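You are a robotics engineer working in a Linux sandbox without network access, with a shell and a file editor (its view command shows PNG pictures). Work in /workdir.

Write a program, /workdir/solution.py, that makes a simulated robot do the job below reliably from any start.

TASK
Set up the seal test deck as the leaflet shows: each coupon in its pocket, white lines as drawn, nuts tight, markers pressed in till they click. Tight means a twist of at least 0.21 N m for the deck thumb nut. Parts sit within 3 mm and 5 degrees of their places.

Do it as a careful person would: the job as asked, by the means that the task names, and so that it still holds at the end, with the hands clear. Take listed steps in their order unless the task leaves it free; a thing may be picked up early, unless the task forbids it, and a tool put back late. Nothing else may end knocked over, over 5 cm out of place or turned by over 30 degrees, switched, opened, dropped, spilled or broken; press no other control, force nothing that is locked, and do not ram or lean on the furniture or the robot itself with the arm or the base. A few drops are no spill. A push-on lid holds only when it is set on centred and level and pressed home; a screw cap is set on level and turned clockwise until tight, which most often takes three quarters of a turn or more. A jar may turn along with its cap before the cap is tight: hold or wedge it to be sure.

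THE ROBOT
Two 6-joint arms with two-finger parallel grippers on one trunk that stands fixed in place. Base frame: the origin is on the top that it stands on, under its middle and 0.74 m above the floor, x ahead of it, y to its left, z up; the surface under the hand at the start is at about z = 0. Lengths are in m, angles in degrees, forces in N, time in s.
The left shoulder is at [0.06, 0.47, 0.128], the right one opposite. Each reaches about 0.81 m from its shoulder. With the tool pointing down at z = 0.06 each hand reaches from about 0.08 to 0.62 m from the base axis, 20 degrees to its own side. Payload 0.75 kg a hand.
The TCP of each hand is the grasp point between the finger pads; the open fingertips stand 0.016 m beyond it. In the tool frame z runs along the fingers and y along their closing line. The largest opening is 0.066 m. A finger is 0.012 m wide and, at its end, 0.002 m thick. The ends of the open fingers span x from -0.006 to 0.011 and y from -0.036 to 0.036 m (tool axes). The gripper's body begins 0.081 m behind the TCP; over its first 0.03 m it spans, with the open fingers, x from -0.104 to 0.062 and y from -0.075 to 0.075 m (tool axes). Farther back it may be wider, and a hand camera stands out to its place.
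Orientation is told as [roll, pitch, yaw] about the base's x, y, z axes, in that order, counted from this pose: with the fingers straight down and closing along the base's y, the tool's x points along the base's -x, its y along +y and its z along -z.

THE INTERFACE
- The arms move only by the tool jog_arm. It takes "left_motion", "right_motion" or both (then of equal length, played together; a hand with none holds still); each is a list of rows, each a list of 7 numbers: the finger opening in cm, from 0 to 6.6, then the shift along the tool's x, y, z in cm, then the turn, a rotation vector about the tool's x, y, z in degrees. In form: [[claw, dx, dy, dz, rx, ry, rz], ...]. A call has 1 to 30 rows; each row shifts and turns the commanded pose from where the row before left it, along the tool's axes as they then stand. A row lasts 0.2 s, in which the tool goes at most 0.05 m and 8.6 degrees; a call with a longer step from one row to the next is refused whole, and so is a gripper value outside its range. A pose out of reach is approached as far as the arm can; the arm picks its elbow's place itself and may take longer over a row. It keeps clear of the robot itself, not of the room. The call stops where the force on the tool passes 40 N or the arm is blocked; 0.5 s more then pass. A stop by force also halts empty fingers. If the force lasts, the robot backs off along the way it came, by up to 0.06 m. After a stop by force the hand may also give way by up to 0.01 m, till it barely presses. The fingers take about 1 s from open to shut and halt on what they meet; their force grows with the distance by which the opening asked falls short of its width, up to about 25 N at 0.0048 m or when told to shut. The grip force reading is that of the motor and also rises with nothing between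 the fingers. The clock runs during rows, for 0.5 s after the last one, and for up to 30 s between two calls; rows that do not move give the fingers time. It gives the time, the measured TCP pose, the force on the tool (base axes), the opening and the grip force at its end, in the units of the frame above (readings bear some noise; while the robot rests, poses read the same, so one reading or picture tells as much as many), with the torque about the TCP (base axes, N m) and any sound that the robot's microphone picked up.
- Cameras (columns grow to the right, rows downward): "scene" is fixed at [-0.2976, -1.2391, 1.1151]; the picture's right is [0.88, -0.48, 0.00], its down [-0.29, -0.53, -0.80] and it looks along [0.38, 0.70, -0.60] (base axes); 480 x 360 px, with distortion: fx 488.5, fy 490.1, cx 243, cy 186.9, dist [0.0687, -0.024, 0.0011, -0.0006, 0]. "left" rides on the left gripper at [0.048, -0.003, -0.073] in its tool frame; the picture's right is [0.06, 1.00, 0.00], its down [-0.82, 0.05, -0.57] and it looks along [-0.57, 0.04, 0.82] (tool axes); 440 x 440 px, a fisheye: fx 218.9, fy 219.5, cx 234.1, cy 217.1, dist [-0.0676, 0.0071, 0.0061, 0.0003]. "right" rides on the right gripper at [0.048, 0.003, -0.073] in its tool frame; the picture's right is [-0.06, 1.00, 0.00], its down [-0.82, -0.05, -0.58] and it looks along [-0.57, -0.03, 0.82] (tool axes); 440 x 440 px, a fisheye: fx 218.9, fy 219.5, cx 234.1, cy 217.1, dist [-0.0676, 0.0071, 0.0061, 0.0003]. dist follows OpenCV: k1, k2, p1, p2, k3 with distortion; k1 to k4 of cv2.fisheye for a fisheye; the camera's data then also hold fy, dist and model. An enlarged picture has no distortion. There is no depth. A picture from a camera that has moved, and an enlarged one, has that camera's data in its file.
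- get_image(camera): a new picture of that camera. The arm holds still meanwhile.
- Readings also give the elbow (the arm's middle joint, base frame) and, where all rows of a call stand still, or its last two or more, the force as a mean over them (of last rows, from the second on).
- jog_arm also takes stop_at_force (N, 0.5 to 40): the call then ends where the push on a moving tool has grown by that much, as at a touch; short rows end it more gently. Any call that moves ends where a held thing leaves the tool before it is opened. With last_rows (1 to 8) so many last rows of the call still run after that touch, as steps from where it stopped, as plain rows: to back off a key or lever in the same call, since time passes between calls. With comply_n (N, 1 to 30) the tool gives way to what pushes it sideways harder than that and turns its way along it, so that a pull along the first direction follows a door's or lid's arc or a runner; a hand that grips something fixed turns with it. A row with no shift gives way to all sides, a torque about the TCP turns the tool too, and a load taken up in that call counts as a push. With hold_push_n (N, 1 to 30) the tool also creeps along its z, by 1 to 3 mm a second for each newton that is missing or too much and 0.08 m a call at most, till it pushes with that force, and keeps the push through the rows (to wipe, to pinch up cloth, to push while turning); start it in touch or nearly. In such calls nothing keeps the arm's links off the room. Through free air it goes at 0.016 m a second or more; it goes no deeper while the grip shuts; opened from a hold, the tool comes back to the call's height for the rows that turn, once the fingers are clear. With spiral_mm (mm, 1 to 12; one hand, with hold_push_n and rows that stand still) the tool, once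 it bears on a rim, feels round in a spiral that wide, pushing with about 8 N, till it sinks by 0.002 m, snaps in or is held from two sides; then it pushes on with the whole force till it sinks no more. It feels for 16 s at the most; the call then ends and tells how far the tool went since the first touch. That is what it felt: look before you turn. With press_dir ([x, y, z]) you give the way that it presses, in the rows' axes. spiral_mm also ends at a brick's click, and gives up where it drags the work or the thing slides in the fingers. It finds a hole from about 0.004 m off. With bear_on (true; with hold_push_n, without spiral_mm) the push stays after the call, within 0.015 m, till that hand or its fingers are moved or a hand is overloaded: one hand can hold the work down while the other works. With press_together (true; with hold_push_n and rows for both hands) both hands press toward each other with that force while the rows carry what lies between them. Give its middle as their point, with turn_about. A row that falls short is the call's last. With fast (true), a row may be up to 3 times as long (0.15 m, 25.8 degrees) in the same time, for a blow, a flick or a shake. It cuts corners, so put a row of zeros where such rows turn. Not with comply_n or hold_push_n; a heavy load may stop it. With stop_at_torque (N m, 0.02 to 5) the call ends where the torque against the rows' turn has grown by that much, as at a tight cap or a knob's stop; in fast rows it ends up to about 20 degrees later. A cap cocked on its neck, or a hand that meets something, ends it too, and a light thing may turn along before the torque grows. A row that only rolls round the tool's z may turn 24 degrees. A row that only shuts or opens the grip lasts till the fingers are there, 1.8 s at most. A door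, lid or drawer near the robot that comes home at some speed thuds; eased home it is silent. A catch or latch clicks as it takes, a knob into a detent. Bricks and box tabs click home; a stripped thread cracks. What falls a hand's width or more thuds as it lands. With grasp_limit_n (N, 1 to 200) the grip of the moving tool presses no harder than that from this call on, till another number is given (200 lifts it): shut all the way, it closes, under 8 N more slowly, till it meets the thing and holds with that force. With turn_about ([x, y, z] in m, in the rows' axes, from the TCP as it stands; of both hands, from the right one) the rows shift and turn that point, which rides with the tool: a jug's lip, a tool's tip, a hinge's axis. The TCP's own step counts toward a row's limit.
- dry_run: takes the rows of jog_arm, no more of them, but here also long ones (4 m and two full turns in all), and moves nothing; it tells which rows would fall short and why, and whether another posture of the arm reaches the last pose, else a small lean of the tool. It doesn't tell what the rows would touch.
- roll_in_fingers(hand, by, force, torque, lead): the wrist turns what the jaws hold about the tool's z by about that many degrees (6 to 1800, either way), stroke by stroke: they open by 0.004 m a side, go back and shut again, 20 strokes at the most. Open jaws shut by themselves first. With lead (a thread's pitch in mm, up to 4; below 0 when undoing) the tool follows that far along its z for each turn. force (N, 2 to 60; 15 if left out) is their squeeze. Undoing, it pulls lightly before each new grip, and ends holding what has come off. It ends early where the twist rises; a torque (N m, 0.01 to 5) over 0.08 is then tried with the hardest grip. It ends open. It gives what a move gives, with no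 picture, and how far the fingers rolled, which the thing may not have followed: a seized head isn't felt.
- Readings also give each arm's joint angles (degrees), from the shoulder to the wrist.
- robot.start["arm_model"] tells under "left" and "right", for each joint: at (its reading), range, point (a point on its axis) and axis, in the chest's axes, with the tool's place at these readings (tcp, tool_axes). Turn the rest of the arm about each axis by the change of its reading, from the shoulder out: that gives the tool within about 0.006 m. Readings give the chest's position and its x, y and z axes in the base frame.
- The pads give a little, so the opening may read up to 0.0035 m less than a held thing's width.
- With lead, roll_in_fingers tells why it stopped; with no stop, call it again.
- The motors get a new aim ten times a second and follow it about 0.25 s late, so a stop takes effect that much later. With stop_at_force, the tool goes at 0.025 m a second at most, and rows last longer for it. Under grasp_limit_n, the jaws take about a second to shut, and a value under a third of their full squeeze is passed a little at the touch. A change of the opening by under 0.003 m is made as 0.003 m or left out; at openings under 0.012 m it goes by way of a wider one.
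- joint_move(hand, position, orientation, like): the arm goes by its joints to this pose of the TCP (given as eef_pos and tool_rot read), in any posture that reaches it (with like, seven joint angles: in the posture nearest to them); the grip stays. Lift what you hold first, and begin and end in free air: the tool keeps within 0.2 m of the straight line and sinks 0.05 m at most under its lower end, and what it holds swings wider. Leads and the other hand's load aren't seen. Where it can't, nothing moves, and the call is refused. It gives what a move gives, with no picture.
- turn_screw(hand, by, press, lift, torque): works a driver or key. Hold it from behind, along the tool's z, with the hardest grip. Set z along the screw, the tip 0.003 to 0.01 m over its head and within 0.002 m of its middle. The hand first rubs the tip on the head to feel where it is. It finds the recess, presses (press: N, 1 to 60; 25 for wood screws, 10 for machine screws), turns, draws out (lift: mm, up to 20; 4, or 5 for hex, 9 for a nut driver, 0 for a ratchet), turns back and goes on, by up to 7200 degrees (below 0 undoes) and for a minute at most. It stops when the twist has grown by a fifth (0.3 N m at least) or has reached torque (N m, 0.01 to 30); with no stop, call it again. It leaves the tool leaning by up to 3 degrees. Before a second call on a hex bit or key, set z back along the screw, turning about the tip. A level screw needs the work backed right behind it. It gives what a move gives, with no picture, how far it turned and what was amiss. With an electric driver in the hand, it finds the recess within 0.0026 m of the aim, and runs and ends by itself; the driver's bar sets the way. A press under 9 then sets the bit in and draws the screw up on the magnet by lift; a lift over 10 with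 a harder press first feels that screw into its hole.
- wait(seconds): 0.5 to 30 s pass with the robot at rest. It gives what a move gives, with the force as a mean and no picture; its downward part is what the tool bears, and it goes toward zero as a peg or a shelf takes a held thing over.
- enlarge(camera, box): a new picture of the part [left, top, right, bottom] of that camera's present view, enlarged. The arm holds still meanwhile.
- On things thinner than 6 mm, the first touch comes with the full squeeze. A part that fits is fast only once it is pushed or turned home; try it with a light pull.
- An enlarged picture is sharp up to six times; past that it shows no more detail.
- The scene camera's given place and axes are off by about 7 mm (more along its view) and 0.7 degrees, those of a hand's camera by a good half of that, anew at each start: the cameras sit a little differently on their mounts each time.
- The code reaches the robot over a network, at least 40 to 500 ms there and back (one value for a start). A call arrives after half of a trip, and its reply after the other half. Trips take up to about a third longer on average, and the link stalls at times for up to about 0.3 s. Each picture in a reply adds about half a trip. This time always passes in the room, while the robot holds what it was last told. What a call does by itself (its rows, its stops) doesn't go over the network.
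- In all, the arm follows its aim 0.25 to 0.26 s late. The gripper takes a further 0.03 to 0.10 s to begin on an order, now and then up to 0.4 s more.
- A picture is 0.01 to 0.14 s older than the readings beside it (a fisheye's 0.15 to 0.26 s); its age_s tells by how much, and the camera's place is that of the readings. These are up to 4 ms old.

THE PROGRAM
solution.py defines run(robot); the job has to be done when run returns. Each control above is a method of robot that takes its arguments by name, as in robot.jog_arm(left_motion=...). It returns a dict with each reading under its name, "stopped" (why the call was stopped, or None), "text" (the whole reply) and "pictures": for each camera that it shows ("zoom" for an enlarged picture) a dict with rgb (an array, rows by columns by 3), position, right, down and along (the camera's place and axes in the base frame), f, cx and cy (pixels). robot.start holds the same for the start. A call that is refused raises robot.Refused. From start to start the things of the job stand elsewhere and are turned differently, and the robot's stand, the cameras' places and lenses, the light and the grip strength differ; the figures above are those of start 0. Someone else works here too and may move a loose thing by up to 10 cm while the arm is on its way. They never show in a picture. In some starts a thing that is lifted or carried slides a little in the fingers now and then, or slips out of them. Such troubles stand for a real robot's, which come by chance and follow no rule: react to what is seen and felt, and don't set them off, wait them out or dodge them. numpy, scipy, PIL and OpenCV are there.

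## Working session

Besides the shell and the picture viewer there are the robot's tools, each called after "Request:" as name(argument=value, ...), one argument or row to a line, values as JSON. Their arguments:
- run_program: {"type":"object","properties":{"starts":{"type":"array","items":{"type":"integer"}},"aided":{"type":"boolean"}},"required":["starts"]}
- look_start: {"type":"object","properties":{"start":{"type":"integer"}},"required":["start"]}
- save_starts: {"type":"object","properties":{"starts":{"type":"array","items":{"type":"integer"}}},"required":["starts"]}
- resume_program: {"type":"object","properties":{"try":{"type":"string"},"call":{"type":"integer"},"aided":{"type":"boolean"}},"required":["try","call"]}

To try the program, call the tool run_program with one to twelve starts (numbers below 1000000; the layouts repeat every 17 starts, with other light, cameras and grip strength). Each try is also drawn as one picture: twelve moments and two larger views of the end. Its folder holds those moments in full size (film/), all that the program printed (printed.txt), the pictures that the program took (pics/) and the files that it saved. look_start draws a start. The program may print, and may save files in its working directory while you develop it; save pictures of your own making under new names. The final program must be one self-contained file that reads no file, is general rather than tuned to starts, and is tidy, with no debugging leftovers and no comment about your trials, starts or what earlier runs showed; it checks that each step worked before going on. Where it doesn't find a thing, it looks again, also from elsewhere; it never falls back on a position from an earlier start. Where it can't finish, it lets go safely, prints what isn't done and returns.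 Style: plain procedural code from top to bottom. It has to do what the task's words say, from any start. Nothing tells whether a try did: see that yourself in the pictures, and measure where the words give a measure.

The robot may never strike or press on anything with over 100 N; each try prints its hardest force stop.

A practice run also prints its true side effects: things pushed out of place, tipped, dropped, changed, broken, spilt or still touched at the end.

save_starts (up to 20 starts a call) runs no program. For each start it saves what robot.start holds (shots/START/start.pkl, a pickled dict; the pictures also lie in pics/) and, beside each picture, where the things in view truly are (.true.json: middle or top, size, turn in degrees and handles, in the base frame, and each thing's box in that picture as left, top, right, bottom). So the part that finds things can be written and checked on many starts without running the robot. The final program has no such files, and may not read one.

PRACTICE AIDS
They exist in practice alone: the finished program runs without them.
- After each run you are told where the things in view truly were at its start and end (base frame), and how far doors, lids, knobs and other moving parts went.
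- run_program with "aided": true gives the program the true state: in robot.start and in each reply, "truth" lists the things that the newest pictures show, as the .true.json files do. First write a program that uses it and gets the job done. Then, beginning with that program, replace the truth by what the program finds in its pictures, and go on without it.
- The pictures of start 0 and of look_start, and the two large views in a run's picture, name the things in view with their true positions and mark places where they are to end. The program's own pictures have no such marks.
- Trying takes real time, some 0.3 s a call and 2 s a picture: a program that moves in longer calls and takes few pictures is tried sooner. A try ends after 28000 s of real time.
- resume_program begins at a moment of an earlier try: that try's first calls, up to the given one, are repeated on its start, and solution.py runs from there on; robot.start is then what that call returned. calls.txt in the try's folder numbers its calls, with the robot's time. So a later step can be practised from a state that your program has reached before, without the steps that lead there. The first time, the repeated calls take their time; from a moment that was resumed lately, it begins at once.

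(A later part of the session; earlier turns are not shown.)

```bash
cd /workdir && cat src/k_fit.py src/m_main.py
```

```text
from j_move import *
# ---------------------------------------------------------------- fitting the parts to the deck

PITCH, THREAD, TIGHT = 0.00125, 0.0077, 0.21


def lifted(arm, T, height):
    """The tool pose that has the held part so high over pose T."""
    return T @ pose(p=EZ * height) @ inv(arm["held"]["in_tool"])


def height_over(arm, T):
    return (load_pose(arm)[:3, 3] - T[:3, 3]) @ T[:3, 2]


def where(arm, T, word=""):  #DEV
    d = gap(T, load_pose(arm))  #DEV
    log("  at", word, np.round(d[:3] / MM, 1), np.round(np.degrees(d[3:]), 1), arm["force"], arm["width"])  #DEV


def hole_pictures(world, viewer, arm, goal):
    """One hand's pictures of the held marker over its hole, and the deck's pose as they show it there, or None."""
    marker = arm["held"]["model"]
    wide = look(viewer)
    close = enlarge(viewer, wide, np.vstack([apply(load_pose(arm), marker["hull"]), apply(world["deck"] @ goal, box(5, 5, 7, 7) * MM)]), 0.005)
    pics = [wide] if close is None else [close, wide]
    deck = measure_deck(world, viewer, pics)
    if deck is not None:
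        deck = fit(HOLES, deck, pics[:1], (5, 3, 1.5), belief(1.5, 0.02), [(marker, load_pose(arm))])[0]
    return pics, deck


def measure_marker(world, arms, arm, goal):
    """Measures the held marker and the deck, also from the side, as one camera can't judge the pin's distance.
    Tells whether the marker shows, and gives the deck's pose or None."""
    other = arms[HANDS[arm["hand"] == "left"]]
    T = side_pose(arm, other, apply(world["deck"] @ goal, EZ * 0.011), obstacles(world))
    aside = T is not None and travel(other, T, obstacles(world) + arm_blocks(arm))
    pics, deck = hole_pictures(world, arm, arm, goal)
    more, from_there = hole_pictures(world, other, arm, goal) if aside and deck is not None else ([], None)
    if from_there is not None:
        pics += [dict(pic, T=deck @ inv(from_there) @ pic["T"]) for pic in more]
    return measure_hold(arm, pics, (10, 7, 5, 3, 2)), deck


def line_up(world, arms, arm, goal, height):
    """Brings the held part over its pose on the deck, going by pictures of both. Gives that pose, or None."""
    model, deck = arm["held"]["model"], world["deck"]
    for _ in range(4):
        T, cost = best_hold(world, arm, deck @ goal)
        log("line up", arm["held"]["part"]["name"], round(cost, 1))  #DEV
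        if cost == np.inf or not travel(arm, lifted(arm, T, height), obstacles(world)) or not holding(arm):
            return None
        if model["kind"] == "marker":
            shown, deck = measure_marker(world, arms, arm, goal)
        else:
            pics = own_pictures(arm)
            shown, deck = measure_hold(arm, pics), measure_deck(world, arm, pics)
        if not shown:
            return None
        if deck is not None:
            T = nearest_variant(model, deck @ goal, load_pose(arm))
            if np.abs(apply(load_pose(arm), model["hull"]) - apply(T, model["hull"] + EZ * height)).max() < 0.012:
                return T
        use(world, arms, arm)
        if deck is None and not seek_deck(world, arm):
            return None
        deck = world["deck"] if deck is None else deck


def lower(arm, T, start, end):
    """Lines the held part up closely at one height over pose T, and lowers it straight to another."""
    glide(arm, lifted(arm, T, start), 0.01)
    settle(arm, lifted(arm, T, start), 0.9, 6, 0.3)
    where(arm, T, "over")  #DEV
    glide(arm, lifted(arm, T, end), 0.004)
    where(arm, T, "down")  #DEV
    return height_over(arm, T)


def sink(arm, T, height, newtons):
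    """Presses the held part lightly, then feels round for the way in, while it stands higher than this. Tells whether it is in."""
    for options in ({}, dict(spiral_mm=3)):
        if height_over(arm, T) > height and holding(arm):
            press(arm, newtons, 8, **options)
            where(arm, T, "spiral" if options else "pushed")  #DEV
    if arm["force"][2] > 5:
        press(arm, 3, 4)
        where(arm, T, "eased")  #DEV
    return height_over(arm, T) < height + 0.0007 and holding(arm)


def insert_coupon(arm, T):
    lower(arm, T, 0.0115, 0.0045)
    return sink(arm, T, 0.0022, 7)


def insert_bar(arm, T):
    lower(arm, T, 0.036, 0.027)
    if lower(arm, T, 0.0245, 0.014) < 0.0165:
        glide(arm, lifted(arm, T, -0.002), 0.004)
    return sink(arm, T, 0.0025, 8)


def insert_nut(arm, T):
    lower(arm, T, 0.0145, 0.006)
    return sink(arm, T, THREAD + 0.0012, 6)


def insert_marker(arm, T):
    """Sets the marker's pin into the hole, presses harder and harder till it clicks, and eases off."""
    arm["clicked"] = False
    lower(arm, T, 0.0105, 0.002)
    if arm["clicked"] or sink(arm, T, 0.0045, 8):
        for newtons in (12, 16, 20, 24, 28):
            if holding(arm) and not arm["clicked"]:
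                press(arm, newtons, 6)
                where(arm, T, "press %d" % newtons)  #DEV
        press(arm, 3, 8)
        where(arm, T, "eased")  #DEV
    return arm["clicked"]


INSERTS = dict(coupon=(insert_coupon, 0.028), bar=(insert_bar, 0.046), nut=(insert_nut, 0.03), marker=(insert_marker, 0.02))


def insert(world, arms, arm, goal):
    """Sets the held part into its pocket or hole, or onto its studs. Gives its pose there, or None."""
    put_in, hover = INSERTS[arm["held"]["model"]["kind"]]
    for _ in range(3):
        T = line_up(world, arms, arm, goal, hover)
        if T is None or put_in(arm, T):
            return T
        glide(arm, lifted(arm, T, hover), 0.01)


def roll(arm, wrist, **options):
    """Rolls the tool round its z till the last joint has this angle; clockwise raises it. Tells whether it was stopped."""
    count = int(abs(wrist - arm["q"][5]) / 24) + 1
    stopped = jog(arm, [[100 * arm["opening"], 0, 0, 0, 0, 0, (wrist - arm["q"][5]) / count]] * count, **options)["stopped"]
    if stopped:
        arm["slack"] = np.zeros(6)
    return bool(stopped)


def twists(arm, count):
    """Rolls on clockwise in small steps, and gives the torque against each."""
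    rows = [[100 * arm["opening"], 0, 0, 0, 0, 0, 3]] + still(arm, 2)
    return np.array([jog(arm, rows)[arm["hand"] + "_moment"][2] for _ in range(count)])


def regrip(arm, T, height, wrist, aside=0.0):
    """Opens round the nut, rolls the wrist back and grips again, so far aside of the tool's axis. Tells whether it holds."""
    set_fingers(arm, 0.042)
    roll(arm, wrist)
    T = nearest_variant(arm["held"]["model"], T, load_pose(arm))
    settle(arm, lifted(arm, T, height) @ pose(p=-EX * aside), 1.3, 5, 0.4)
    set_fingers(arm, 0)
    where(arm, T, "regrip")  #DEV
    return holding(arm)


def tighten(arm, T, height):
    """Turns the nut till the fingers slip, several times over, as it gives a little more each time.
    Gives the greatest twist, less the wrist's own friction."""
    set_fingers(arm, 0.042)
    roll(arm, -40)
    friction, best = twists(arm, 7)[2:].mean(), 0
    for done in range(1, 9):
        if not regrip(arm, T, height, -20, 0.002):
            break
        felt = twists(arm, 12)
        log("twist", round(friction, 3), felt.tolist(), arm["width"])  #DEV
        best = max(best, np.convolve(felt, np.ones(3) / 3).max() - friction)
        if best < 0.09 or not holding(arm) or done >= 4 and best > 1.4 * TIGHT:
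            break
    return best


def screw_down(arm, T):
    """Runs the held nut down its stud stroke by stroke and tightens it. Tells whether it took the twist, on the bar."""
    height = THREAD
    for _ in range(12):
        first = arm["q"][5]
        stiff = roll(arm, 140, stop_at_torque=0.1)
        height = max(0, height - PITCH * (arm["q"][5] - first) / 360)
        where(arm, T, "rolled %.0f h %.1f" % (arm["q"][5] - first, height / MM))  #DEV
        twist = tighten(arm, T, height) if stiff else 0
        if twist > 0.09:
            return twist > TIGHT
        if not regrip(arm, T, height, -140):
            break
    return False


def seat_of(world, arm, part, goal):
    """Looks, twice if need be, whether a part has its pose on the deck. Gives that pose if so, else None.
    Along the line of sight a picture tells less, as it does of a round part's tilt."""
    model, left_at = part["model"], part["T"]
    for again in (False, True):
        if again:
            part["T"] = left_at
            travel(arm, over(arm, pose(rot(EZ, 25), left_at[:3, 3]) @ shifted(tool(arm), -left_at[:3, 3]), 0.02), obstacles(world))
        pics = inspect(world, arm, part, False)
        deck = measure_deck(world, arm, pics)
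        if part["T"] is not None and deck is not None:
            T = nearest_variant(model, deck @ goal, part["T"])
            miss, sight = middle(part) - apply(T, model["middle"]), unit(middle(part) - pics[-1]["T"][:3, 3])
            misses = [abs(miss @ sight), np.linalg.norm(np.cross(miss, sight)), turn_between(model, T, part["T"])]
            log("seated?", part["name"], np.round(miss / MM, 1), "along %.1f across %.1f turn %.1f" % (miss @ sight / MM, misses[1] / MM, misses[2]))  #DEV
            if np.less(misses, (0.009, 0.0025, 5) if model["turns"] else (0.015, 0.006, 20)).all():
                return T


def fit_held(world, arms, arm, goal):
    """Fits the held part to the deck, or else sets it aside. Tells whether it is in its place:
    a marker shows that by its click, a nut by taking the twist, and other parts in pictures."""
    held = arm["held"]
    part, kind = held["part"], held["model"]["kind"]
    T = insert(world, arms, arm, goal)
    if T is None:
        use(world, arms, arm)
        set_aside(world, arm)
        return False
    save_state(world, arms, part["name"] + " in")  #DEV
    if kind != "nut":
        let_go(world, arm)
        return arm["clicked"] if kind == "marker" else seat_of(world, arm, part, goal) is not None
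    for tries_left in (2, 1, 0):
        part["tight"] = screw_down(arm, T)
        let_go(world, arm)
        seat = T if part["tight"] else seat_of(world, arm, part, goal)
        if seat is None or part["tight"] or not tries_left:
            return seat is not None
        arm["held"], T = held, nearest_variant(held["model"], seat, T)
        travel(arm, lifted(arm, T, 0.03), obstacles(world))
        regrip(arm, T, 0.003, -140)
from k_fit import *
# ---------------------------------------------------------------- the job

def next_move(world, arms, spare, goal):
    """The best move of any of the spare parts and that part, or None twice. A part that lies at the goal has to go first."""
    spare = [part for part in spare if part["T"] is not None]
    spare = [part for part in spare if np.linalg.norm(middle(part) - goal[:3, 3]) < 0.06] or spare
    moves = [(plan(world, arms, part, goal), part) for part in spare]
    return min((item for item in moves if item[0] is not None), key=lambda item: item[0]["cost"], default=(None, None))


def carry_out(world, arms, name, goal):
    """Brings a part of this name to its pose on the deck. Tells whether it is there."""
    spare = [part for part in world["parts"] if part["name"] == name and not part["done"]]
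    part, searches = None, 0
    for _ in range(30):
        save_state(world, arms, name)  #DEV
        lost = part is not None and part["T"] is None
        move, part = (None, None) if lost else next_move(world, arms, spare, world["deck"] @ goal)
        if move is None:
            if searches == 6:
                break
            for other in [] if lost else spare:
                other["T"] = None
            survey(world, arms, varied(TABLE_VIEWS + DECK_VIEWS[::3], searches % 3))
            searches += 1
            continue
        arm = move["arm"]
        log("=== ", name, arm["hand"], "final" if move["final"] else "relay", round(move["cost"], 1), "lean", round(angle((move["T"] @ move["grasp"]["in_part"])[:3, 2], -EZ)), "grasp", move["index"])  #DEV
        use(world, arms, arm)
        if not pick_up(world, move, part):
            continue
        glide(arm, over(arm, tool(arm), 0.025), 0.012)
        if not move["final"]:
            set_down(world, arm, [move["target"]])
            continue
        save_state(world, arms, name + " held")  #DEV
        if fit_held(world, arms, arm, goal):
            part.update(done=True, T=world["deck"] @ goal)
            return True
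    return False


def set_up_deck(world, arms):
    """Finds everything and goes through the leaflet's steps, as far as they succeed."""
    if world["deck"] is None:  #DEV
        use(world, arms, None)  #DEDENT
    for attempt in range(3):
        if world["deck"] is None:
            world["deck"], pics = calibrate(arms, varied(DECK_VIEWS, attempt), obstacles(world))
    if world["deck"] is None:
        return print("The deck was not found.")
    if world["furniture"] is None:  #DEV
        survey(world, arms, TABLE_VIEWS, pics)  #DEDENT
    for name, goal in STEPS[sum(part["done"] for part in world["parts"]):]:  #DEV
    #FINAL for name, goal in STEPS:
        if not carry_out(world, arms, name, goal):
            break


def run(robot):
    robot = Spy(robot)  #DEV
    parts = [dict(name=name, model=MODELS[name], T=None, pics=[], in_hand=False, done=False, tight=name != "nut",
                  doubts=np.zeros(2 * len(GRASPS[MODELS[name]["kind"]]))) for name, _ in STEPS]
    world = dict(deck=None, furniture=None, parts=parts)
    if RESUME:  #DEV
        world, arms = load_state(robot, MODELS, GRASPS)  #DEV
    else:  #DEV
        arms = {hand: new_arm(robot, hand) for hand in HANDS}  #DEDENT
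    try:
        set_up_deck(world, arms)
    except robot.Refused as refusal:
        print("The robot refused a call:", refusal)
    for arm in arms.values():
        if arm["held"] is not None:
            set_aside(world, arm)
    use(world, arms, None)
    for part in world["parts"]:
        if not (part["done"] and part["tight"]):
            print("Not done: the", part["name"], "is not", "tight." if part["done"] else "in its place.")
    log("wall", time.time() - DEV["t0"])  #DEV
```

```bash
cd /workdir && W=220 ./lg 025_start52 690 935
```

```text
[690 1083s p118] deck 0.57 [0.6 0.1 0.2] [0.3 0.2 0.4]
[690 1083s p118] hold 0.59 [-0.2 0.1 -2.9] [ 0. 0.3 -0. ] w 0.0126 [(0.55), (0.55), (0.55), (0.55), (0.55), (0.55), (0.55)]
[694 1089s p118] at over [0.2 0.2 9.7] [-0.1 0.1 0.1] [ 2.3 0. -1.3] 0.0126
[695 1091s p118] at down [ 0.9 -0.4 2.6] [-0.1 -0.6 0.3] [ 2.6 -0.2 0.9] 0.0126
[696 1092s p118] at press 12 [ 1.1 -0.9 0.5] [-1.4 -1.5 0.7] [ 1.3 3. 13.8] 0.0126
[697 1094s p118] > jog_arm ['heard: snap']
[697 1094s p118] at press 16 [ 1.5 -0.9 -0.5] [-1.8 -1.9 1. ] [ 2.1 2.3 17. ] 0.0124
[698 1096s p118] at eased [ 1.5 -0.5 -0.6] [-0.7 -0.7 1.2] [ 2.4 -1.8 3.4] 0.0124
[700 1099s p118] > jog_arm ['heard: pop']
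[701 1101s p118] === marker left final 1.6 lean 38 grasp 1
[706 1114s p119] inspect marker 0.44 ([-91.3, -287.4, -4.0], 'turned 87.2 tilt 86.5')
[752 1208s p141] find marker [([455.0, 181.0, 16.0], 1, (0.75)), ([512.0, -449.0, 1.0], 3, (0.32))]
[752 1208s p141] === marker left final 1.6 lean 38 grasp 1
[756 1214s p143] inspect marker 0.37 ([0.1, -0.4, 0.4], 'turned 0.6 tilt 0.0')
[802 1307s p165] find marker [([455.0, 180.0, 16.0], 1, (0.59)), ([512.0, -453.0, -1.0], 3, (0.4))]
[802 1307s p165] === marker left final 1.6 lean 38 grasp 1
[806 1314s p167] inspect marker 0.38 ([0.3, 0.0, 0.0], 'turned 1.2 tilt 0.0')
[852 1406s p189] find marker [([454.0, 180.0, 16.0], 0, (0.81)), ([523.0, -447.0, 6.0], 92, (0.28))]
[852 1406s p189] === marker left final 1.6 lean 38 grasp 1
[856 1413s p191] inspect marker 0.41 ([1.0, 0.3, 0.5], 'turned 0.5 tilt 0.0')
[902 1507s p213] find marker [([455.0, 181.0, 16.0], 1, (0.71)), ([506.0, -465.0, 6.0], 87, (0.35))]
[902 1507s p213] === marker left final 1.6 lean 38 grasp 1
[906 1514s p215] inspect marker 0.47 ([0.2, -0.3, 0.0], 'turned 0.6 tilt 0.0')
[913 1524s p215] at grasp [-0.3 -0.2 -1.1] [1.2 0.1 0.6] 0.036
[914 1525s p215] shut 0.0126
[915 1527s p215] line up marker 1.2
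[919 1533s p217] deck 0.8 [-1.1 -0.6 1.4] [-0.4 0.5 -0.2]
[921 1533s p219] deck 0.59 [ 0.5 0. -0. ] [ 0.2 -0.1 0.5]
[921 1533s p219] hold 0.58 [ 1.1 -0.2 2.6] [0.2 0.2 0.2] w 0.0126 [(0.54), (0.54), (0.54), (0.54), (0.54), (0.54), (0.54)]
[924 1537s p219] at over [ 0.9 -0.2 10.8] [-0.3 -0.1 0.1] [ 1.8 -0.6 -0.6] 0.0126
[925 1539s p219] at down [0.5 0.1 1.7] [-0.1 0.1 0.4] [ 1.2 -0.8 1.9] 0.0126
[926 1541s p219] at press 12 [ 0.9 -0.3 1. ] [-1. -0.3 0.6] [ 0.1 1.9 13.7] 0.0126
[927 1543s p219] > jog_arm ['heard: snap']
[927 1543s p219] at press 16 [ 0.9 -0.7 0.3] [-1.3 -0.8 0.7] [-1. 2.5 16.4] 0.0126
[928 1545s p219] at eased [ 0.8 -0.7 0.2] [-0.5 -0.2 0.5] [ 0.5 -1.8 4.4] 0.0126
[931 1550s p219] === marker left final 8.6 lean 30 grasp 2
```

```bash
cd /workdir && cat src/j_move.py; head -c 1500 runs/025_start52/calls.txt; sed -n 700,712p runs/025_start52/calls.txt | cut -c1-400
```

```text
from i_survey import *
# ---------------------------------------------------------------- picking up and setting down

def over(arm, T, height):
    """The pose so high over T, or as near to that as the arm reaches."""
    return fk(arm, raised(arm, T, T[2, 3] + height))


def load_pose(arm):
    return tool(arm) @ arm["held"]["in_tool"]


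def roomy_opening(arm, T, held, blocks):
    """The opening round a part that leaves the fingers the most room, on both their sides."""
    openings = [min(OPEN, held["width"] + spare) for spare in GAPS_TO_GRASP[held["model"]["kind"]]]
    return max(openings, key=lambda opening: min((opening - held["width"]) / 2 - 0.002,
                                                 np.sort(clearances(arm, ik(arm, T), opening, blocks[1:]))[:2].clip(None, 0.011).mean()))


def let_go(world, arm):
    """Opens the fingers a little, lifts the hand clear and notes where the part was left."""
    held = arm["held"]
    opening = roomy_opening(arm, tool(arm), held, obstacles(world, held["part"]))
    held["part"].update(in_hand=False, T=load_pose(arm), pics=[])
    arm["held"] = None
    set_fingers(arm, max(opening, arm["width"] + 0.008))
    glide(arm, over(arm, tool(arm), 0.055))
    set_fingers(arm, OPEN)


def note_loss(world, arm):
    """Notes that the part has slipped out of the hand, and lies somewhere unknown."""
    part = arm["held"]["part"]
    log("LOST", part["name"], np.round(tool(arm)[:3, 3], 3), arm["width"])  #DEV
    let_go(world, arm)
    part["T"] = None


def pick_up(world, move, part):
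    """Looks at the part from over it and grips it. Tells whether the hand holds it."""
    arm, grasp, model = move["arm"], move["grasp"], part["model"]
    part["T"] = move["T"]
    T = part["T"] @ grasp["in_part"]
    way = [raised(arm, P, height) for P, height in ((tool(arm), 0.15), (T, 0.15), (T, T[2, 3] + 0.06), (T, 0))]
    if not passable(arm, way) or not travel(arm, over(arm, T, 0.06), obstacles(world)):
        log("no way")  #DEV
        part["doubts"][move["index"]] += 6
        return False
    inspect(world, arm, part)
    if part["T"] is None or np.linalg.norm(part["T"][:3, 3] - move["T"][:3, 3]) > 0.012 or turn_between(model, part["T"], move["T"]) > 12:
        return False
    T, held = part["T"] @ grasp["in_part"], dict(part=part, model=model, width=grasp["width"], origin=part["T"])
    arm["opening"] = roomy_opening(arm, T, held, obstacles(world, part))
    glide(arm, over(arm, T, 0.025))
    settle(arm, over(arm, T, 0.025), 2)
    reached = glide(arm, T, 0.01) and settle(arm, T, 1.2)
    log("at grasp", np.round(gap(T, tool(arm))[:3] / MM, 1), arm["force"], arm["opening"])  #DEV
    arm["held"] = dict(held, in_tool=inv(tool(arm)) @ part["T"])
    if reached:
        set_fingers(arm, 0)
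    log("shut", arm["width"])  #DEV
    if not reached or not holding(arm):
        part["doubts"][move["index"]] += 1
        let_go(world, arm)
        return False
    arm["held"]["in_tool"] = squared(arm["held"]["in_tool"], grasp, model)
    part.update(in_hand=True, T=None, doubts=0 * part["doubts"])
    return True


def squared(in_tool, grasp, model):
    """A part's pose in the hand once the jaws have centred it and set it square between them."""
    across = in_tool[:3, :3] @ grasp["in_part"][:3, 1] if model["turns"] else EY - in_tool[:3, 2] * in_tool[1, 2]
    centre = apply(in_tool, grasp["centre"])
    return pose(swing(across, EY), centre * [1, 0, 1]) @ shifted(in_tool, -centre)


def own_pictures(arm):
    wide = look(arm)
    return close_ups(arm, arm["held"]["model"], load_pose(arm), wide)


def measure_hold(arm, pics, widths=(5, 3, 2, 1.5)):
    """Measures how the held part sits in the hand, in which it may have slid. Tells whether the pictures show it."""
    held = arm["held"]
    model, T, hand = held["model"], load_pose(arm), tool(arm)
    axes = np.kron(np.eye(2), hand[:3, :3])
    prior = axes @ belief((3, 0.3, 3), (0.5, 5, 0.5)) @ axes.T
    crops = cropped(model, apply(T, model["middle"]), pics)
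    slides = [pose(rot(EY, turn), np.multiply(shift, MM)) for turn, shift in
              [(0, (0, 0, 0)), (0, (0, 0, 6)), (0, (0, 0, -5)), (0, (5, 0, 0)), (0, (-5, 0, 0)), (12, (0, 0, 0)), (-12, (0, 0, 0))]]
    fits = [fit(model, hand @ slide @ held["in_tool"], crops, widths, prior, anchor=T)[:2] for slide in slides]
    T, score = max([(fits[0][0], fits[0][1] + 0.04)] + fits[1:], key=lambda item: item[1])
    seen("held " + held["part"]["name"], T, pics, score)  #DEV
    change = gap(held["in_tool"], inv(hand) @ T)  #DEV
    log("hold", round(score, 2), np.round(change[:3] / MM, 1), np.round(np.degrees(change[3:]), 1), "w", arm["width"], [round(s, 2) for _, s in fits])  #DEV
    if score > 0.3:
        held["in_tool"] = inv(hand) @ T
    return score > 0.3


def note_deck(world, T):
    """Moves the deck, and the parts fitted to it, to where it has been seen to stand."""
    T = pose(rot(EZ, heading(T[:3, 0])), np.r_[T[:2, 3], DECK_FEET * MM])
    change = T @ inv(world["deck"])
    if np.abs(apply(T, DECK["solids"][0]) - apply(world["deck"], DECK["solids"][0])).max() > 0.005:
        log("deck moved", np.round(gap(world["deck"], T)[:3] / MM, 1), round(heading(change[:3, 0]), 1))  #DEV
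        world["deck"] = T
        for part in world["parts"]:
            if part["done"]:
                part["T"] = change @ part["T"]


def measure_deck(world, arm, pics):
    """The deck's pose as this hand sees it from here, or None."""
    cover = neighbours(world, world["deck"][:3, 3], 0.25) + ([] if arm["held"] is None else [(arm["held"]["model"], load_pose(arm))])
    T = fit(DECK, world["deck"], pics[-1:], (6, 3, 1.5), belief(3, 1), cover)[0]
    T, score, _ = fit(DECK, T, pics, (3, 1.5, 1), belief(3, 1), cover, world["deck"])
    seen("deck", T, pics, score)  #DEV
    change = gap(world["deck"], T)  #DEV
    log("deck", round(score, 2), np.round(change[:3] / MM, 1), np.round(np.degrees(change[3:]), 1))  #DEV
    if score > 0.38:
        note_deck(world, T)
        return T


def seek_deck(world, arm):
    """Looks for the deck from farther off, as it may have been moved. Tells whether it is found."""
    fitted = [(part["model"], inv(world["deck"]) @ part["T"]) for part in world["parts"] if part["done"]]
    for pic in tour(arm, DECK_VIEWS, obstacles(world) + UNSEEN):
        T = find_deck(pic, world["deck"], fitted)
        if T is not None:
            note_deck(world, T)
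            return True
    return False


def press(arm, newtons, rows, **options):
    """Creeps down till the tool pushes with so many newtons. The soft arm pushes outward then, so it is sent a little inward."""
    way = unit(0.35 * unit((arm["shoulder"] - tool(arm)[:3, 3]) * [1, 1, 0]) - EZ)
    arm["slack"] = np.zeros(6)
    jog(arm, still(arm, rows), hold_push_n=newtons, press_dir=[float(x) for x in tool(arm)[:3, :3].T @ way], **options)


def best_hold(world, arm, target):
    """The variant of a target pose to which the hand can best bring what it holds, looking inward; and the cost."""
    held, blocks = arm["held"], np.array(obstacles(world))
    inward = (world["deck"][:3, 3] - target[:3, 3]) * [2, 2, 0]
    tools = [(T, T @ inv(held["in_tool"])) for T in variants(held["model"], target)]
    return min(((T, access(arm, P, held["width"], blocks) + inward @ P[:3, 0]) for T, P in tools), key=lambda item: item[1])


def set_down(world, arm, targets):
    """Sets the held part down on the table, in the one of these poses that suits the hand best."""
    held = arm["held"]
    T = min((best_hold(world, arm, T) for T in targets), key=lambda item: item[1])[0]
    if holding(arm):
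        travel(arm, shifted(T, EZ * 0.02) @ inv(held["in_tool"]), obstacles(world))
    if not holding(arm):
        return note_loss(world, arm)
    measure_hold(arm, own_pictures(arm))
    settle(arm, shifted(T, EZ * 0.004) @ inv(held["in_tool"]), 2)
    press(arm, 2, 5)
    log("set down", np.round(gap(T, load_pose(arm))[:3] / MM, 1), arm["force"])  #DEV
    let_go(world, arm)


def set_aside(world, arm):
    set_down(world, arm, relay_poses(arm["held"]["model"], load_pose(arm), obstacles(world)) or [arm["held"]["origin"]])
1 2.2 s jog_arm
2 6.0 s jog_arm
3 9.3 s jog_arm
4 9.4 s get_image
5 9.5 s enlarge
6 11.9 s jog_arm
7 11.9 s get_image
8 15.2 s jog_arm
9 15.2 s get_image
10 20.2 s jog_arm
11 20.3 s get_image
12 20.4 s enlarge
13 23.4 s jog_arm
14 23.4 s get_image
15 26.0 s jog_arm
16 26.1 s get_image
17 29.1 s jog_arm
18 29.1 s get_image
19 35.2 s jog_arm
20 41.7 s jog_arm
21 41.7 s get_image
22 41.8 s enlarge
23 44.2 s jog_arm
24 44.3 s get_image
25 47.5 s jog_arm
26 47.5 s get_image
27 52.6 s jog_arm
28 52.6 s get_image
29 52.7 s enlarge
30 55.7 s jog_arm
31 55.8 s get_image
32 58.4 s jog_arm
33 58.4 s get_image
34 61.5 s jog_arm
35 61.5 s get_image
36 67.5 s jog_arm
37 73.2 s jog_arm
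38 73.3 s get_image
39 77.5 s jog_arm
40 77.5 s get_image
41 80.8 s jog_arm
42 80.8 s get_image
43 84.2 s jog_arm
44 84.3 s get_image
45 88.9 s jog_arm
46 88.9 s get_image
47 92.4 s jog_arm
48 92.4 s get_image
49 97.1 s jog_arm
50 97.1 s get_image
51 99.3 s jog_arm
52 99.4 s get_image
53 101.0 s jog_arm
54 103.6 s jog_arm
55 103.6 s get_image
56 107.8 s jog_arm
57 107.9 s get_image
58 111.1 s jog_arm
59 111.2 s get_image
60 114.6 s jog_arm
61 114.6 s get_image
62 119.3 s jog_arm
63 119.3 s get_image
64 122.7 s jog_arm
65 122.8 s get_image
66 127.4 s jog_arm
67 127.5 s get_image
68 129.7 s jog_arm
69 129.7 s get_image
70 131.5 s jog_arm
71 152.2 s dry_run
72 156.7 s jog_arm
73 156.7 s get_image
74 156.8 s enlarge
75 158.6 s jog_arm
76 160.3 s jog_arm
77 161.3 s jog_arm
78 162.3 s jog_arm
79 163.2 s jog_arm
80 700 1099.4 s jog_arm
701 1101.0 s jog_arm
702 1105.8 s jog_arm
703 1105.9 s dry_run
704 1112.7 s jog_arm
705 1113.9 s jog_arm
706 1113.9 s get_image
707 1119.3 s jog_arm
708 1119.4 s get_image
709 1123.6 s jog_arm
710 1123.7 s get_image
711 1126.9 s jog_arm
712 1126.9 s get_image
```

```bash
cd /workdir && cat dev.py | head -60; cat sv.py; cat src/z_dev.py
```

```text
import sys,pickle,time,json,glob,os
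sys.path.insert(0,'/workdir/src')
import numpy as np, cv2
from mont import mont
np.set_printoptions(precision=4,suppress=True,linewidth=220)
import z_dev, c_vision as CV, d_arm
z_dev.tool=d_arm.tool; z_dev.DEV['quiet']=True
def records(run):
    out=[]
    with open(run+'/rec.pkl','rb') as f:
        while True:
            try: out.append(pickle.load(f))
            except Exception: return out
_files={}; _off={}
def load(run,r,mask=True):
    """picture of a 'pic' record"""
    if run not in _files: _files[run]=sorted([f for f in glob.glob(run+'/pics/*.png') if not os.path.basename(f).startswith('000_')],key=lambda f:int(os.path.basename(f).split('_')[0]))
    if run not in _off: _off[run]=len(_files[run])-max(x['id'] for x in records(run) if x['kind']=='pic') if not glob.glob(run+'/pics/000_*') else 0
    f=_files[run][r['id']-1+_off[run]]; p=json.load(open(f[:-3]+'json')); p['rgb']=cv2.imread(f)[:,:,::-1].copy(); p['id']=r['id']
    if 'dist' in p: p['dist']=np.array(p['dist'])
    pic=CV.prepared(p); pic['Tread']=pic['T']; pic['T']=r['T']; pic['q']=r['q']; pic['hand']=r['hand']; pic['tool']=r['tool']; pic['width']=r['width']
    if mask: CV.mask_hand(pic,r['tool'],r['width'])
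    return pic
def overlay(pic,items=(),scale=1,flip=True,cover=()):
    im=cv2.resize(pic['rgb'][:,:,::-1].copy(),None,fx=scale,fy=scale,interpolation=cv2.INTER_CUBIC)
    g=255/max(np.percentile(im,99),60); im=np.clip(im*min(g,2.5),0,255).astype(np.uint8)
    for k,(m,T) in enumerate(items):
        E=CV.visible_edges(m,T,pic,cover)
        if len(E)==0: continue
        for u in CV.project(pic,CV.apply(T,E[:,:3])):
            u=(u+0.5)*scale-0.5
            cv2.circle(im,(int(round(u[0]*16)),int(round(u[1]*16))),12,[(255,255,0),(0,255,0),(255,0,255),(0,255,255)][k%4],-1,cv2.LINE_AA,4)
    return cv2.rotate(im,cv2.ROTATE_180) if flip else im
def state_at(run,call):
    """world and arms as last saved before this call"""
    import b_shapes as B
    r=[r for r in records(run) if r['kind']=='state' and r['call']<=call][-1]
    for p in r['world']['parts']: p['model']=B.MODELS[p['name']]
    return r['world'],r['arms']
def pics_in(run,a,b,arms):
    out=[load(run,r) for r in records(run) if r['kind']=='pic' and a<=r['id']<=b]
    for p in out: p['tint']-=np.float32(arms[p['hand']]['grey'])
    return out
"""sv.py RUN first last [size] [regex]: pictures first..last with what was seen in them"""
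from data import *
import re
run=glob.glob('runs/'+sys.argv[1]+'*')[0] if '_' not in sys.argv[1] else 'runs/'+sys.argv[1]
ids=[]
for a in sys.argv[2].split(','):
    a=[int(x) for x in a.split('-')]; ids+=list(range(a[0],a[-1]+1))
size=int(sys.argv[3]) if len(sys.argv)>3 else 330
R=records(run); P={r['id']:r for r in R if r['kind']=='pic'}; ims=[]; lab=[]
for i in ids:
    if i not in P: continue
    pic=load(run,P[i]); S=[r for r in R if r['kind']=='seen' and i in r['ids']] if 'raw' not in sys.argv else []
    items=[(DECK if r['name']=='deck' else MODELS[r['name'].split()[-1]],r['T']) for r in S if r['T'] is not None]
    ims.append(overlay(pic,items,size/max(pic['free'].shape),cover=[x for x in items if x[0] is not DECK and 0])); lab.append('%d '%i+' '.join('%s %.2f'%(r['name'][:9],r['score']) for r in S))
mont(ims,max(1,min(len(ims),1500//size)),'v/a.png',1,lab)
from a_geom import *
import pickle, time
DEV = dict(n=0, calls=0, t=0.0, rec=[], f=None, t0=time.time(), quiet=False)
def log(*a, level=1):
    if DEV["quiet"]: return
    if DEV["f"] is None: DEV["f"] = open("log.txt", "w")
    print("[%d %.0fs p%d]" % (DEV["calls"], DEV["t"], DEV["n"]), *a, file=DEV["f"], flush=True)
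def remarks(reply):
    return [l for l in reply["text"].split("\n") if not l.startswith(("t:", "left_", "right_", "chest", "left joints", "right joints", "stops so far"))]
def keep(kind, **k):
    if DEV["quiet"]: return
    with open("rec.pkl", "ab") as f: pickle.dump(dict(kind=kind, n=DEV["n"], call=DEV["calls"], **k), f)
def tag(pic, arm):
    keep("pic", id=pic["id"], hand=arm["hand"], T=pic["T"], q=pic["q"], tool=tool(arm), width=arm["width"], f=pic["f"], c=pic["c"], k=pic["k"])
def seen(name, T, pics, score):
    keep("seen", name=name, T=T, ids=[p["id"] for p in pics], score=score)
class Spy:
    def __init__(self, robot):
        self.r, self.start, self.Refused = robot, robot.start, robot.Refused
    def __getattr__(self, name):
        def call(**k):
            reply = getattr(self.r, name)(**k)
            DEV["calls"] += 1
            DEV["t"] = reply.get("t", DEV["t"])
            for p in (reply.get("pictures") or {}).values():
                DEV["n"] += 1
                p["id"] = DEV["n"]
            if name not in ("get_image", "enlarge"):
                keep("call", name=name, args=k, reply={a: b for a, b in reply.items() if a != "pictures"})
                if name != "dry_run" and remarks(reply): log("   >", name, remarks(reply))
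            elif reply.get("truth"): keep("truth", truth=reply["truth"])
            return reply
        return call
RESUME = None
def save_state(world, arms, step):
    parts = [dict({k: v for k, v in p.items() if k != "model"}, pics=[]) for p in world["parts"]]
    A = {h: {k: v for k, v in a.items() if k != "robot"} for h, a in arms.items()}
    for a in A.values():
        if a["held"] is not None:
            a["held"] = dict(a["held"], model=None, part=[k for k, p in enumerate(world["parts"]) if p is a["held"]["part"]][0])
    keep("state", world=dict(world, parts=parts), arms=A, step=step)
def load_state(robot, MODELS, GRASPS):
    import base64
    r = pickle.loads(base64.b64decode(RESUME))
    world, arms = r["world"], r["arms"]
    DEV["calls"] = r["call"]
    for p in world["parts"]:
        p["model"] = MODELS[p["name"]]
        p.setdefault("pics", []); p.setdefault("tight", p["done"])
        if len(p["doubts"]) != 2 * len(GRASPS[p["model"]["kind"]]): p["doubts"] = np.zeros(2 * len(GRASPS[p["model"]["kind"]]))
    for a in arms.values():
        a["robot"] = robot
        if a["held"] is not None:
            a["held"]["part"] = world["parts"][a["held"]["part"]]
            a["held"]["model"] = a["held"]["part"]["model"]
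    return world, arms
```

```bash
cd /workdir && cat src/d_arm.py src/i_survey.py
```

```text
from c_vision import *
# ---------------------------------------------------------------- the arms

UPPER_ARM, FOREARM, HAND_LENGTH, CROOK = 0.30594, 0.3, 0.1997, 11.31
FLANGE = np.array([[0.0, 0, 1], [0, 1, 0], [-1, 0, 0]])
JOINT_LOW, JOINT_HIGH = np.array([-170, -98, 26, -160, 12, -168]), np.array([170, 67, 160, 160, 122, 168])
OPEN = 0.066


def skeleton(arm, q):
    """Elbow, wrist and tool pose at the six joint angles q."""
    R = rot(EZ, q[0]) @ rot(EY, q[1] + CROOK)
    elbow = arm["shoulder"] + R[:, 2] * UPPER_ARM
    R = R @ rot(EY, q[2] - CROOK - 90)
    wrist = elbow + R[:, 0] * FOREARM
    R = R @ rot(EX, q[3]) @ rot(EY, q[4]) @ rot(EX, q[5])
    return elbow, wrist, pose(R @ FLANGE, wrist + R[:, 0] * HAND_LENGTH)


def fk(arm, q):
    return skeleton(arm, q)[2]


def ik(arm, T):
    """Joint angles for a tool pose; the arm is stretched toward a pose that lies beyond its reach."""
    w = T[:3, 3] - T[:3, 2] * HAND_LENGTH - arm["shoulder"]
    c = np.clip((w @ w - UPPER_ARM ** 2 - FOREARM ** 2) / (2 * UPPER_ARM * FOREARM), -1, 1)
    bend = np.arccos(c)
    lean = np.arctan2(np.hypot(w[0], w[1]), w[2]) - np.arctan2(FOREARM * np.sin(bend), UPPER_ARM + FOREARM * c)
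    W = (rot(EZ, heading(w)) @ rot(EY, np.degrees(lean + bend) - 90)).T @ T[:3, :3] @ FLANGE.T
    return np.r_[heading(w), np.degrees(lean) - CROOK, np.degrees(bend) + CROOK,
                 np.degrees([np.arctan2(W[1, 0], -W[2, 0]), np.arccos(np.clip(W[0, 0], -1, 1)), np.arctan2(W[0, 1], W[0, 2])])]


def joint_room(arm, T):
    """Degrees between the joints and their nearest limit at a true tool pose; negative out of reach."""
    q = ik(arm, T) - arm["offsets"]
    return min((q - JOINT_LOW).min(), (JOINT_HIGH - q).min())


def tool(arm):
    """Where the tool truly is."""
    return fk(arm, arm["q"] + arm["offsets"])


def read_pose(reply, hand):
    R = Rotation.from_euler("xyz", reply[hand + "_tool_rot"], degrees=True).as_matrix()
    return pose(R @ TOOL_DOWN, reply[hand + "_eef_pos"])


def take_readings(arm, reply):
    arm["q"] = ik(arm, read_pose(reply, arm["hand"]))
    arm["width"] = reply[arm["hand"] + "_gripper_width"]
    arm["force"] = np.array(reply[arm["hand"] + "_wrist_force"])
    for sound in re.findall("snap|click|pop", " ".join(re.findall("^heard.*", reply["text"], re.M))):
        arm["clicked"] = sound != "pop"
    return reply


def new_arm(robot, hand):
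    side = 1 if hand == "left" else -1
    mount = inv(read_pose(robot.start, hand)) @ camera_pose(robot.start["pictures"][hand])
    arm = dict(robot=robot, hand=hand, side=side, shoulder=np.array([0.06, 0.47 * side, 0.128]), given_mount=mount,
               mount=mount, offsets=np.zeros(6), slack=np.zeros(6), opening=OPEN, held=None, clicked=False, grey=np.zeros(3))
    take_readings(arm, robot.start)
    return arm


def jog(arm, rows, **options):
    rows = [[float(x) for x in row] for row in rows]
    return take_readings(arm, arm["robot"].jog_arm(**{arm["hand"] + "_motion": rows}, **options))


def still(arm, count):
    return [[100 * arm["opening"]] + [0] * 6] * count


def step_row(arm, A, B):
    step = inv(A) @ B
    return np.r_[100 * arm["opening"], 100 * step[:3, 3], np.degrees(logm(step[:3, :3]))]


def paced(arm, way, speed):
    """Joint angles row by row along a way of joint angles, at so many m a row, eased in and out."""
    way = np.vstack([np.linspace(a, b, 2 + int(np.abs(b - a).max() / 4))[:-1] for a, b in zip(way, way[1:])] + [way[-1]])
    poses = [fk(arm, q) for q in way]
    steps = np.array([gap(A, B) for A, B in zip(poses, poses[1:])])
    effort = np.cumsum(np.max([np.linalg.norm(steps[:, :3], axis=1) / speed, np.linalg.norm(steps[:, 3:], axis=1) / 0.12,
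                               np.abs(np.diff(way, axis=0)).max(1) / 9], 0) + 1e-9)
    count = int(effort[-1] + min(3, 1 + 4 * effort[-1]))
    pace = np.minimum(np.minimum(np.arange(1, count + 1) / 2, np.arange(count, 0, -1) / 3), 1)
    marks = np.cumsum(pace) / pace.sum() * effort[-1]
    return np.array([np.interp(marks, np.r_[0, effort], column) for column in way.T]).T


def follow(arm, way, speed=0.035, **options):
    """Moves through true joint angles, leading each joint by its friction. Tells whether it got to the end."""
    first, lead = arm["q"], arm["slack"]
    reach = np.linalg.norm(skeleton(arm, way[-1])[1] - arm["shoulder"])
    friction = np.array([0.2, 1.1 * reach - 0.05, 0.22, 0.08, 0.1, 0.22])
    q, aim, rows = first, fk(arm, first + lead), []
    for goal in paced(arm, [first] + [q - arm["offsets"] for q in way], speed):
        lead = np.clip(lead + 6 * (goal - q), -friction, friction)
        step = gap(aim, fk(arm, goal + lead))
        count = 1 + int(max(np.linalg.norm(step[:3]) / 0.0495, np.degrees(np.linalg.norm(step[3:])) / 8.5))
        rows += [step_row(arm, nudged(aim, step * k / count), nudged(aim, step * (k + 1) / count)) for k in range(count)]
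        q, aim = goal, fk(arm, goal + lead)
    rows += still(arm, 1)
    for k in range(0, len(rows), 30):
        reply = jog(arm, rows[k:k + 30], **options)
        if reply["stopped"] or "out of reach" in reply["text"]:
            log("  stop", arm["hand"], reply["stopped"], remarks(reply))  #DEV
            arm["slack"] = np.zeros(6)
            return False
    arm["slack"] = np.where(np.abs(q - first) > 3, lead, np.clip(q + lead - arm["q"], -friction, friction))
    return True


def passable(arm, way):
    """Whether the arm can go through these true joint angles without meeting the robot."""
    way = [q for a, b in zip(way, way[1:]) for q in np.linspace(a, b, 2 + int(np.abs(b - a).max() / 50))[:-1]] + way[-1:]
    poses = [fk(arm, arm["q"] + arm["slack"])] + [fk(arm, q - arm["offsets"]) for q in way]
    rows = [step_row(arm, A, B).tolist() for A, B in zip(poses, poses[1:])]
    return "fall short" not in arm["robot"].dry_run(**{arm["hand"] + "_motion": rows})["text"]


def straight(arm, A, B):
    d = gap(A, B)
    return [ik(arm, nudged(A, d * s)) for s in np.linspace(0, 1, 2 + int(np.linalg.norm(d[:3]) / 0.01))[1:]]


def glide(arm, T, speed=0.02, **options):
    return follow(arm, straight(arm, tool(arm), T), speed, **options)


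def settle(arm, T, mm=1.0, tries=5, upright=1.0):
    """Corrects until the readings put the tool within so many mm of T; upright is the share with which height counts.
    Small misses are partly scatter; it doesn't push on against a touch."""
    for left in range(tries, -1, -1):
        miss = gap(tool(arm), T)
        size = max(np.linalg.norm(miss[:3] * [1, 1, upright]) / MM, 1.5 * np.degrees(np.linalg.norm(miss[3:])))
        log("   settle", np.round(miss[:3] / MM, 1), np.round(np.degrees(miss[3:]), 2), level=2)  #DEV
        if size < mm or not left or arm["force"] @ unit(miss[:3]) < -9:
            return size < mm + 2.5
        if not glide(arm, nudged(tool(arm), miss * np.interp(size, (1, 5), (0.55, 0.95))), 0.01):
            return False


def set_fingers(arm, opening):
    """Opens or shuts the fingers; again if a stop by force has halted them."""
    arm["opening"] = float(np.clip(opening, 0, OPEN))
    for _ in range(3):
        if not jog(arm, still(arm, 3))["stopped"]:
            break
        arm["slack"] = np.zeros(6)


def look(arm):
    """A picture of the hand's camera, with its true pose and the fingers masked."""
    pic = prepared(arm["robot"].get_image(camera=arm["hand"])["pictures"][arm["hand"]], arm["grey"])
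    pic["q"] = arm["q"] = ik(arm, pic["T"] @ inv(arm["given_mount"]))
    pic["T"] = tool(arm) @ arm["mount"]
    mask_hand(pic, tool(arm), arm["width"])
    tag(pic, arm)  #DEV
    return pic


def enlarge(arm, wide, points, margin=0.008):
    """An enlarged picture of the points, which the wide picture was just taken of; None if they are out of view."""
    uv = project(wide, points)
    middle = (uv.min(0) + uv.max(0)) / 2
    half = max(37, np.ptp(uv, axis=0).max() / 2 + margin * wide["f"][0] / np.linalg.norm(points.mean(0) - wide["T"][:3, 3]))
    if np.linalg.norm(middle - wide["c"]) > 200 or half > 150:
        return None
    middle = np.clip(middle, half, 440 - half)
    reply = arm["robot"].enlarge(camera=arm["hand"], box=[float(x) for x in np.r_[middle - half, middle + half]])
    pic = prepared(reply["pictures"]["zoom"], arm["grey"])
    pic["q"], pic["T"] = wide["q"], wide["T"] @ inv(fk(arm, wide["q"]) @ arm["given_mount"]) @ pic["T"]
    mask_hand(pic, tool(arm), arm["width"])
    tag(pic, arm)  #DEV
    return pic
from h_plan import *
# ---------------------------------------------------------------- keeping track of the parts

TABLE_VIEWS = [((0.27, 0.22, 0.22), -20, -10), ((0.21, 0.22, 0.22), -120, 0), ((0.32, 0.38, 0.22), -160, 10),
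               ((0.40, 0.32, 0.22), -90, -10), ((0.45, 0.27, 0.22), 20, 10), ((0.38, 0.40, 0.22), 90, 5),
               ((0.49, 0.42, 0.21), -25, 0), ((0.30, 0.40, 0.22), 0, -15)]
LIKELY = 0.45


def middle(part):
    return apply(part["T"], part["model"]["middle"])


def known(world, without=None):
    return [(part["model"], part["T"]) for part in world["parts"] if part["T"] is not None and part is not without]


def find_missing(world, pics):
    """Looks in the pictures for the parts whose place isn't known, the coloured ones first."""
    view = mosaic(pics, 0.02)
    for part in sorted(world["parts"], key=lambda part: (part["model"]["colour"] not in COLOURS) + (part["model"]["kind"] != "coupon")):
        if part["T"] is None and not part["in_hand"]:
            found = search(world, part["model"], pics, view, known(world))
            if found and found[0][1] > LIKELY:
                part["T"] = found[0][0]
                part["doubts"] *= 0
                part["pics"] = showing(part["model"], middle(part), pics, tall_things(world), 4)
                seen(part["name"], part["T"], [], found[0][1])  #DEV
            log("find", part["name"], [(np.round(T[:3, 3] / MM).tolist(), round(angle(T[:3, 2], EZ)), round(s, 2)) for T, s in found[:2]])  #DEV


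def use(world, arms, arm):
    """Clears the way for one hand by parking the other."""
    for other in arms.values():
        if other is not arm and np.linalg.norm(tool(other)[:3, 3] - parking(other)[:3, 3]) > 0.03:
            travel(other, parking(other), obstacles(world) + ([] if arm is None else arm_blocks(arm)))


def survey(world, arms, views, pics=()):
    """Looks the table over with both hands, for the furniture and for missing parts."""
    pics = list(pics)
    for arm in arms.values():
        use(world, arms, arm)
        pics += tour(arm, views, obstacles(world))
    use(world, arms, None)
    if world["furniture"] is None:
        world["furniture"] = find_furniture(pics, world["deck"])
    find_missing(world, pics)


def nearest_variant(model, T, like):
    """Of the poses in which a part looks as at T, the one turned most like another."""
    if not model["turns"]:
        return pose(swing(like[:3, 2], T[:3, 2]) @ like[:3, :3], T[:3, 3])
    return max(variants(model, T), key=lambda P: P[:3, 0] @ like[:3, 0])


def close_ups(arm, model, T, wide):
    """Enlarged pictures of a part at pose T, then the wide one that was just taken."""
    regions = [model["hull"]] if model["kind"] != "bar" else [model["solids"][1]] + [box(17, 17, 0, 12, x) * MM for x in (140, -140)]
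    return [pic for pic in [enlarge(arm, wide, apply(T, points), 0.01) for points in regions] if pic is not None] + [wide]


def at_rest(world, model, T):
    """A round part's pose tipped into its nearest way of lying, if it is near that and its support is level; else None."""
    down = -T[2, :3]
    rest = min([rot(EZ, heading(down) - heading(rest)) @ rest for rest in model["rests"]], key=lambda rest: angle(rest, down))
    centre = apply(T, model["middle"])
    T = pose(swing(T[:3, :3] @ rest, -EZ), centre) @ shifted(T, -centre)
    corners = apply(T, model["hull"])
    floors = {ground(world, p) for p in corners[corners[:, 2] < corners[:, 2].min() + 0.001][::3]}
    return T if angle(rest, down) < 17 and len(floors) == 1 and corners[:, 2].min() < floors.pop() + 0.004 else None


def grounded(world, model, T, eye):
    """The pose of a part that seems to hover, moved away from the eye toward its support: pictures tell distance least well."""
    hover = min(p[2] - ground(world, p) for p in apply(T, model["hull"][::3])) - 0.0015
    return shifted(T, unit(T[:3, 3] - eye) * np.clip(hover, 0, 0.005))


def neighbours(world, place, radius, without=None):
    return [(model, T) for model, T in known(world, without) if np.linalg.norm(T[:3, 3] - place) < radius]


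def inspect(world, arm, part, loose=True):
    """Looks at a part from where the hand stands and notes its pose; its place is forgotten if it isn't seen."""
    model, before, pics = part["model"], part["T"], [look(arm)]
    cover = neighbours(world, before[:3, 3], 0.17, part)
    crops = cropped(model, middle(part), pics)
    T, score = best_fit(world, model, [before], crops, (8, 5, 3, 1.5, 1), belief(6, 6), cover) if crops else (None, 0)
    if score < 0.75:
        found = search(world, model, pics, mosaic(pics, 0.02), known(world, part))
        T, score = max(found + [(T, score + 0.08)], key=lambda item: item[1])
    if score > 0.3:
        pics = close_ups(arm, model, T, pics[0])
        crops = cropped(model, apply(T, model["middle"]), pics)
    if score > 0.3 and crops:
        if np.linalg.norm(apply(T, model["middle"]) - middle(part)) > 0.008:
            part["pics"] = []
        part["pics"] = crops[-1:] + part["pics"][:4]
        T, score = refine(world, part, T, crops, cover, loose)
        seen(part["name"], T, crops, score)  #DEV
    log("inspect", part["name"], round(score, 2), None if T is None else (np.round(gap(before, nearest_variant(model, T, before))[:3] / MM, 1).tolist(), "turned %.1f tilt %.1f" % (turn_between(model, T, before), angle(T[:3, 2], EZ))))  #DEV
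    part["T"] = nearest_variant(model, T, before) if score > LIKELY else None
    return pics


def refine(world, part, T, crops, cover, loose):
    """A part's pose and score from close pictures. Its tilt is taken from all views of it, or from how it must lie."""
    model = part["model"]
    if model["kind"] == "coupon":
        starts = [T @ pose(rot(EZ, turn)) for turn in range(0, 360 // model["turns"], 90)]
        return best_fit(world, model, starts, crops, (6, 4, 2, 1.5), belief(6, 6), cover)
    if model["kind"] == "bar":
        starts = [T] + [pose(rot(EZ, heading(T[:3, 0])) @ rot(EX, roll), T[:3, 3]) for roll in (0, 10, -10, 20, -20)]
        T = best_fit(world, model, starts, crops + part["pics"][1:], (5, 3, 2, 1), belief(6, 6), cover)[0]
        return best_fit(world, model, [T], crops, (3, 2, 1.5), belief(3, 1), cover)
    starts = [T, recognise(world, model, apply(T, model["middle"]), crops[-1:])[0]] if loose else [T]
    T = best_fit(world, model, [T for T in starts if T is not None], crops, (6, 4, 2, 1.5), belief(6, 8), cover)[0]
    starts = [nudged(T, np.r_[0, 0, 0, 0.15 * axis]) for axis in (0 * EZ, EX, -EX, EY, -EY)]
    T = best_fit(world, model, starts, part["pics"], (4, 2, 1), belief(6, 10), cover)[0]
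    T, score = best_fit(world, model, [T], crops, (6, 4, 2, 1.5), belief(4, 0.3), cover)
    if loose:
        T = grounded(world, model, T, crops[0]["T"][:3, 3])
    lying = at_rest(world, model, T) if loose else None
    if lying is not None:
        lying, rest_score = best_fit(world, model, [lying], crops, (4, 2, 1.5), belief(4, (0.05, 0.05, 3)), cover)
        if rest_score > score - 0.12:
            return grounded(world, model, lying, crops[0]["T"][:3, 3]), rest_score
    return T, score
```

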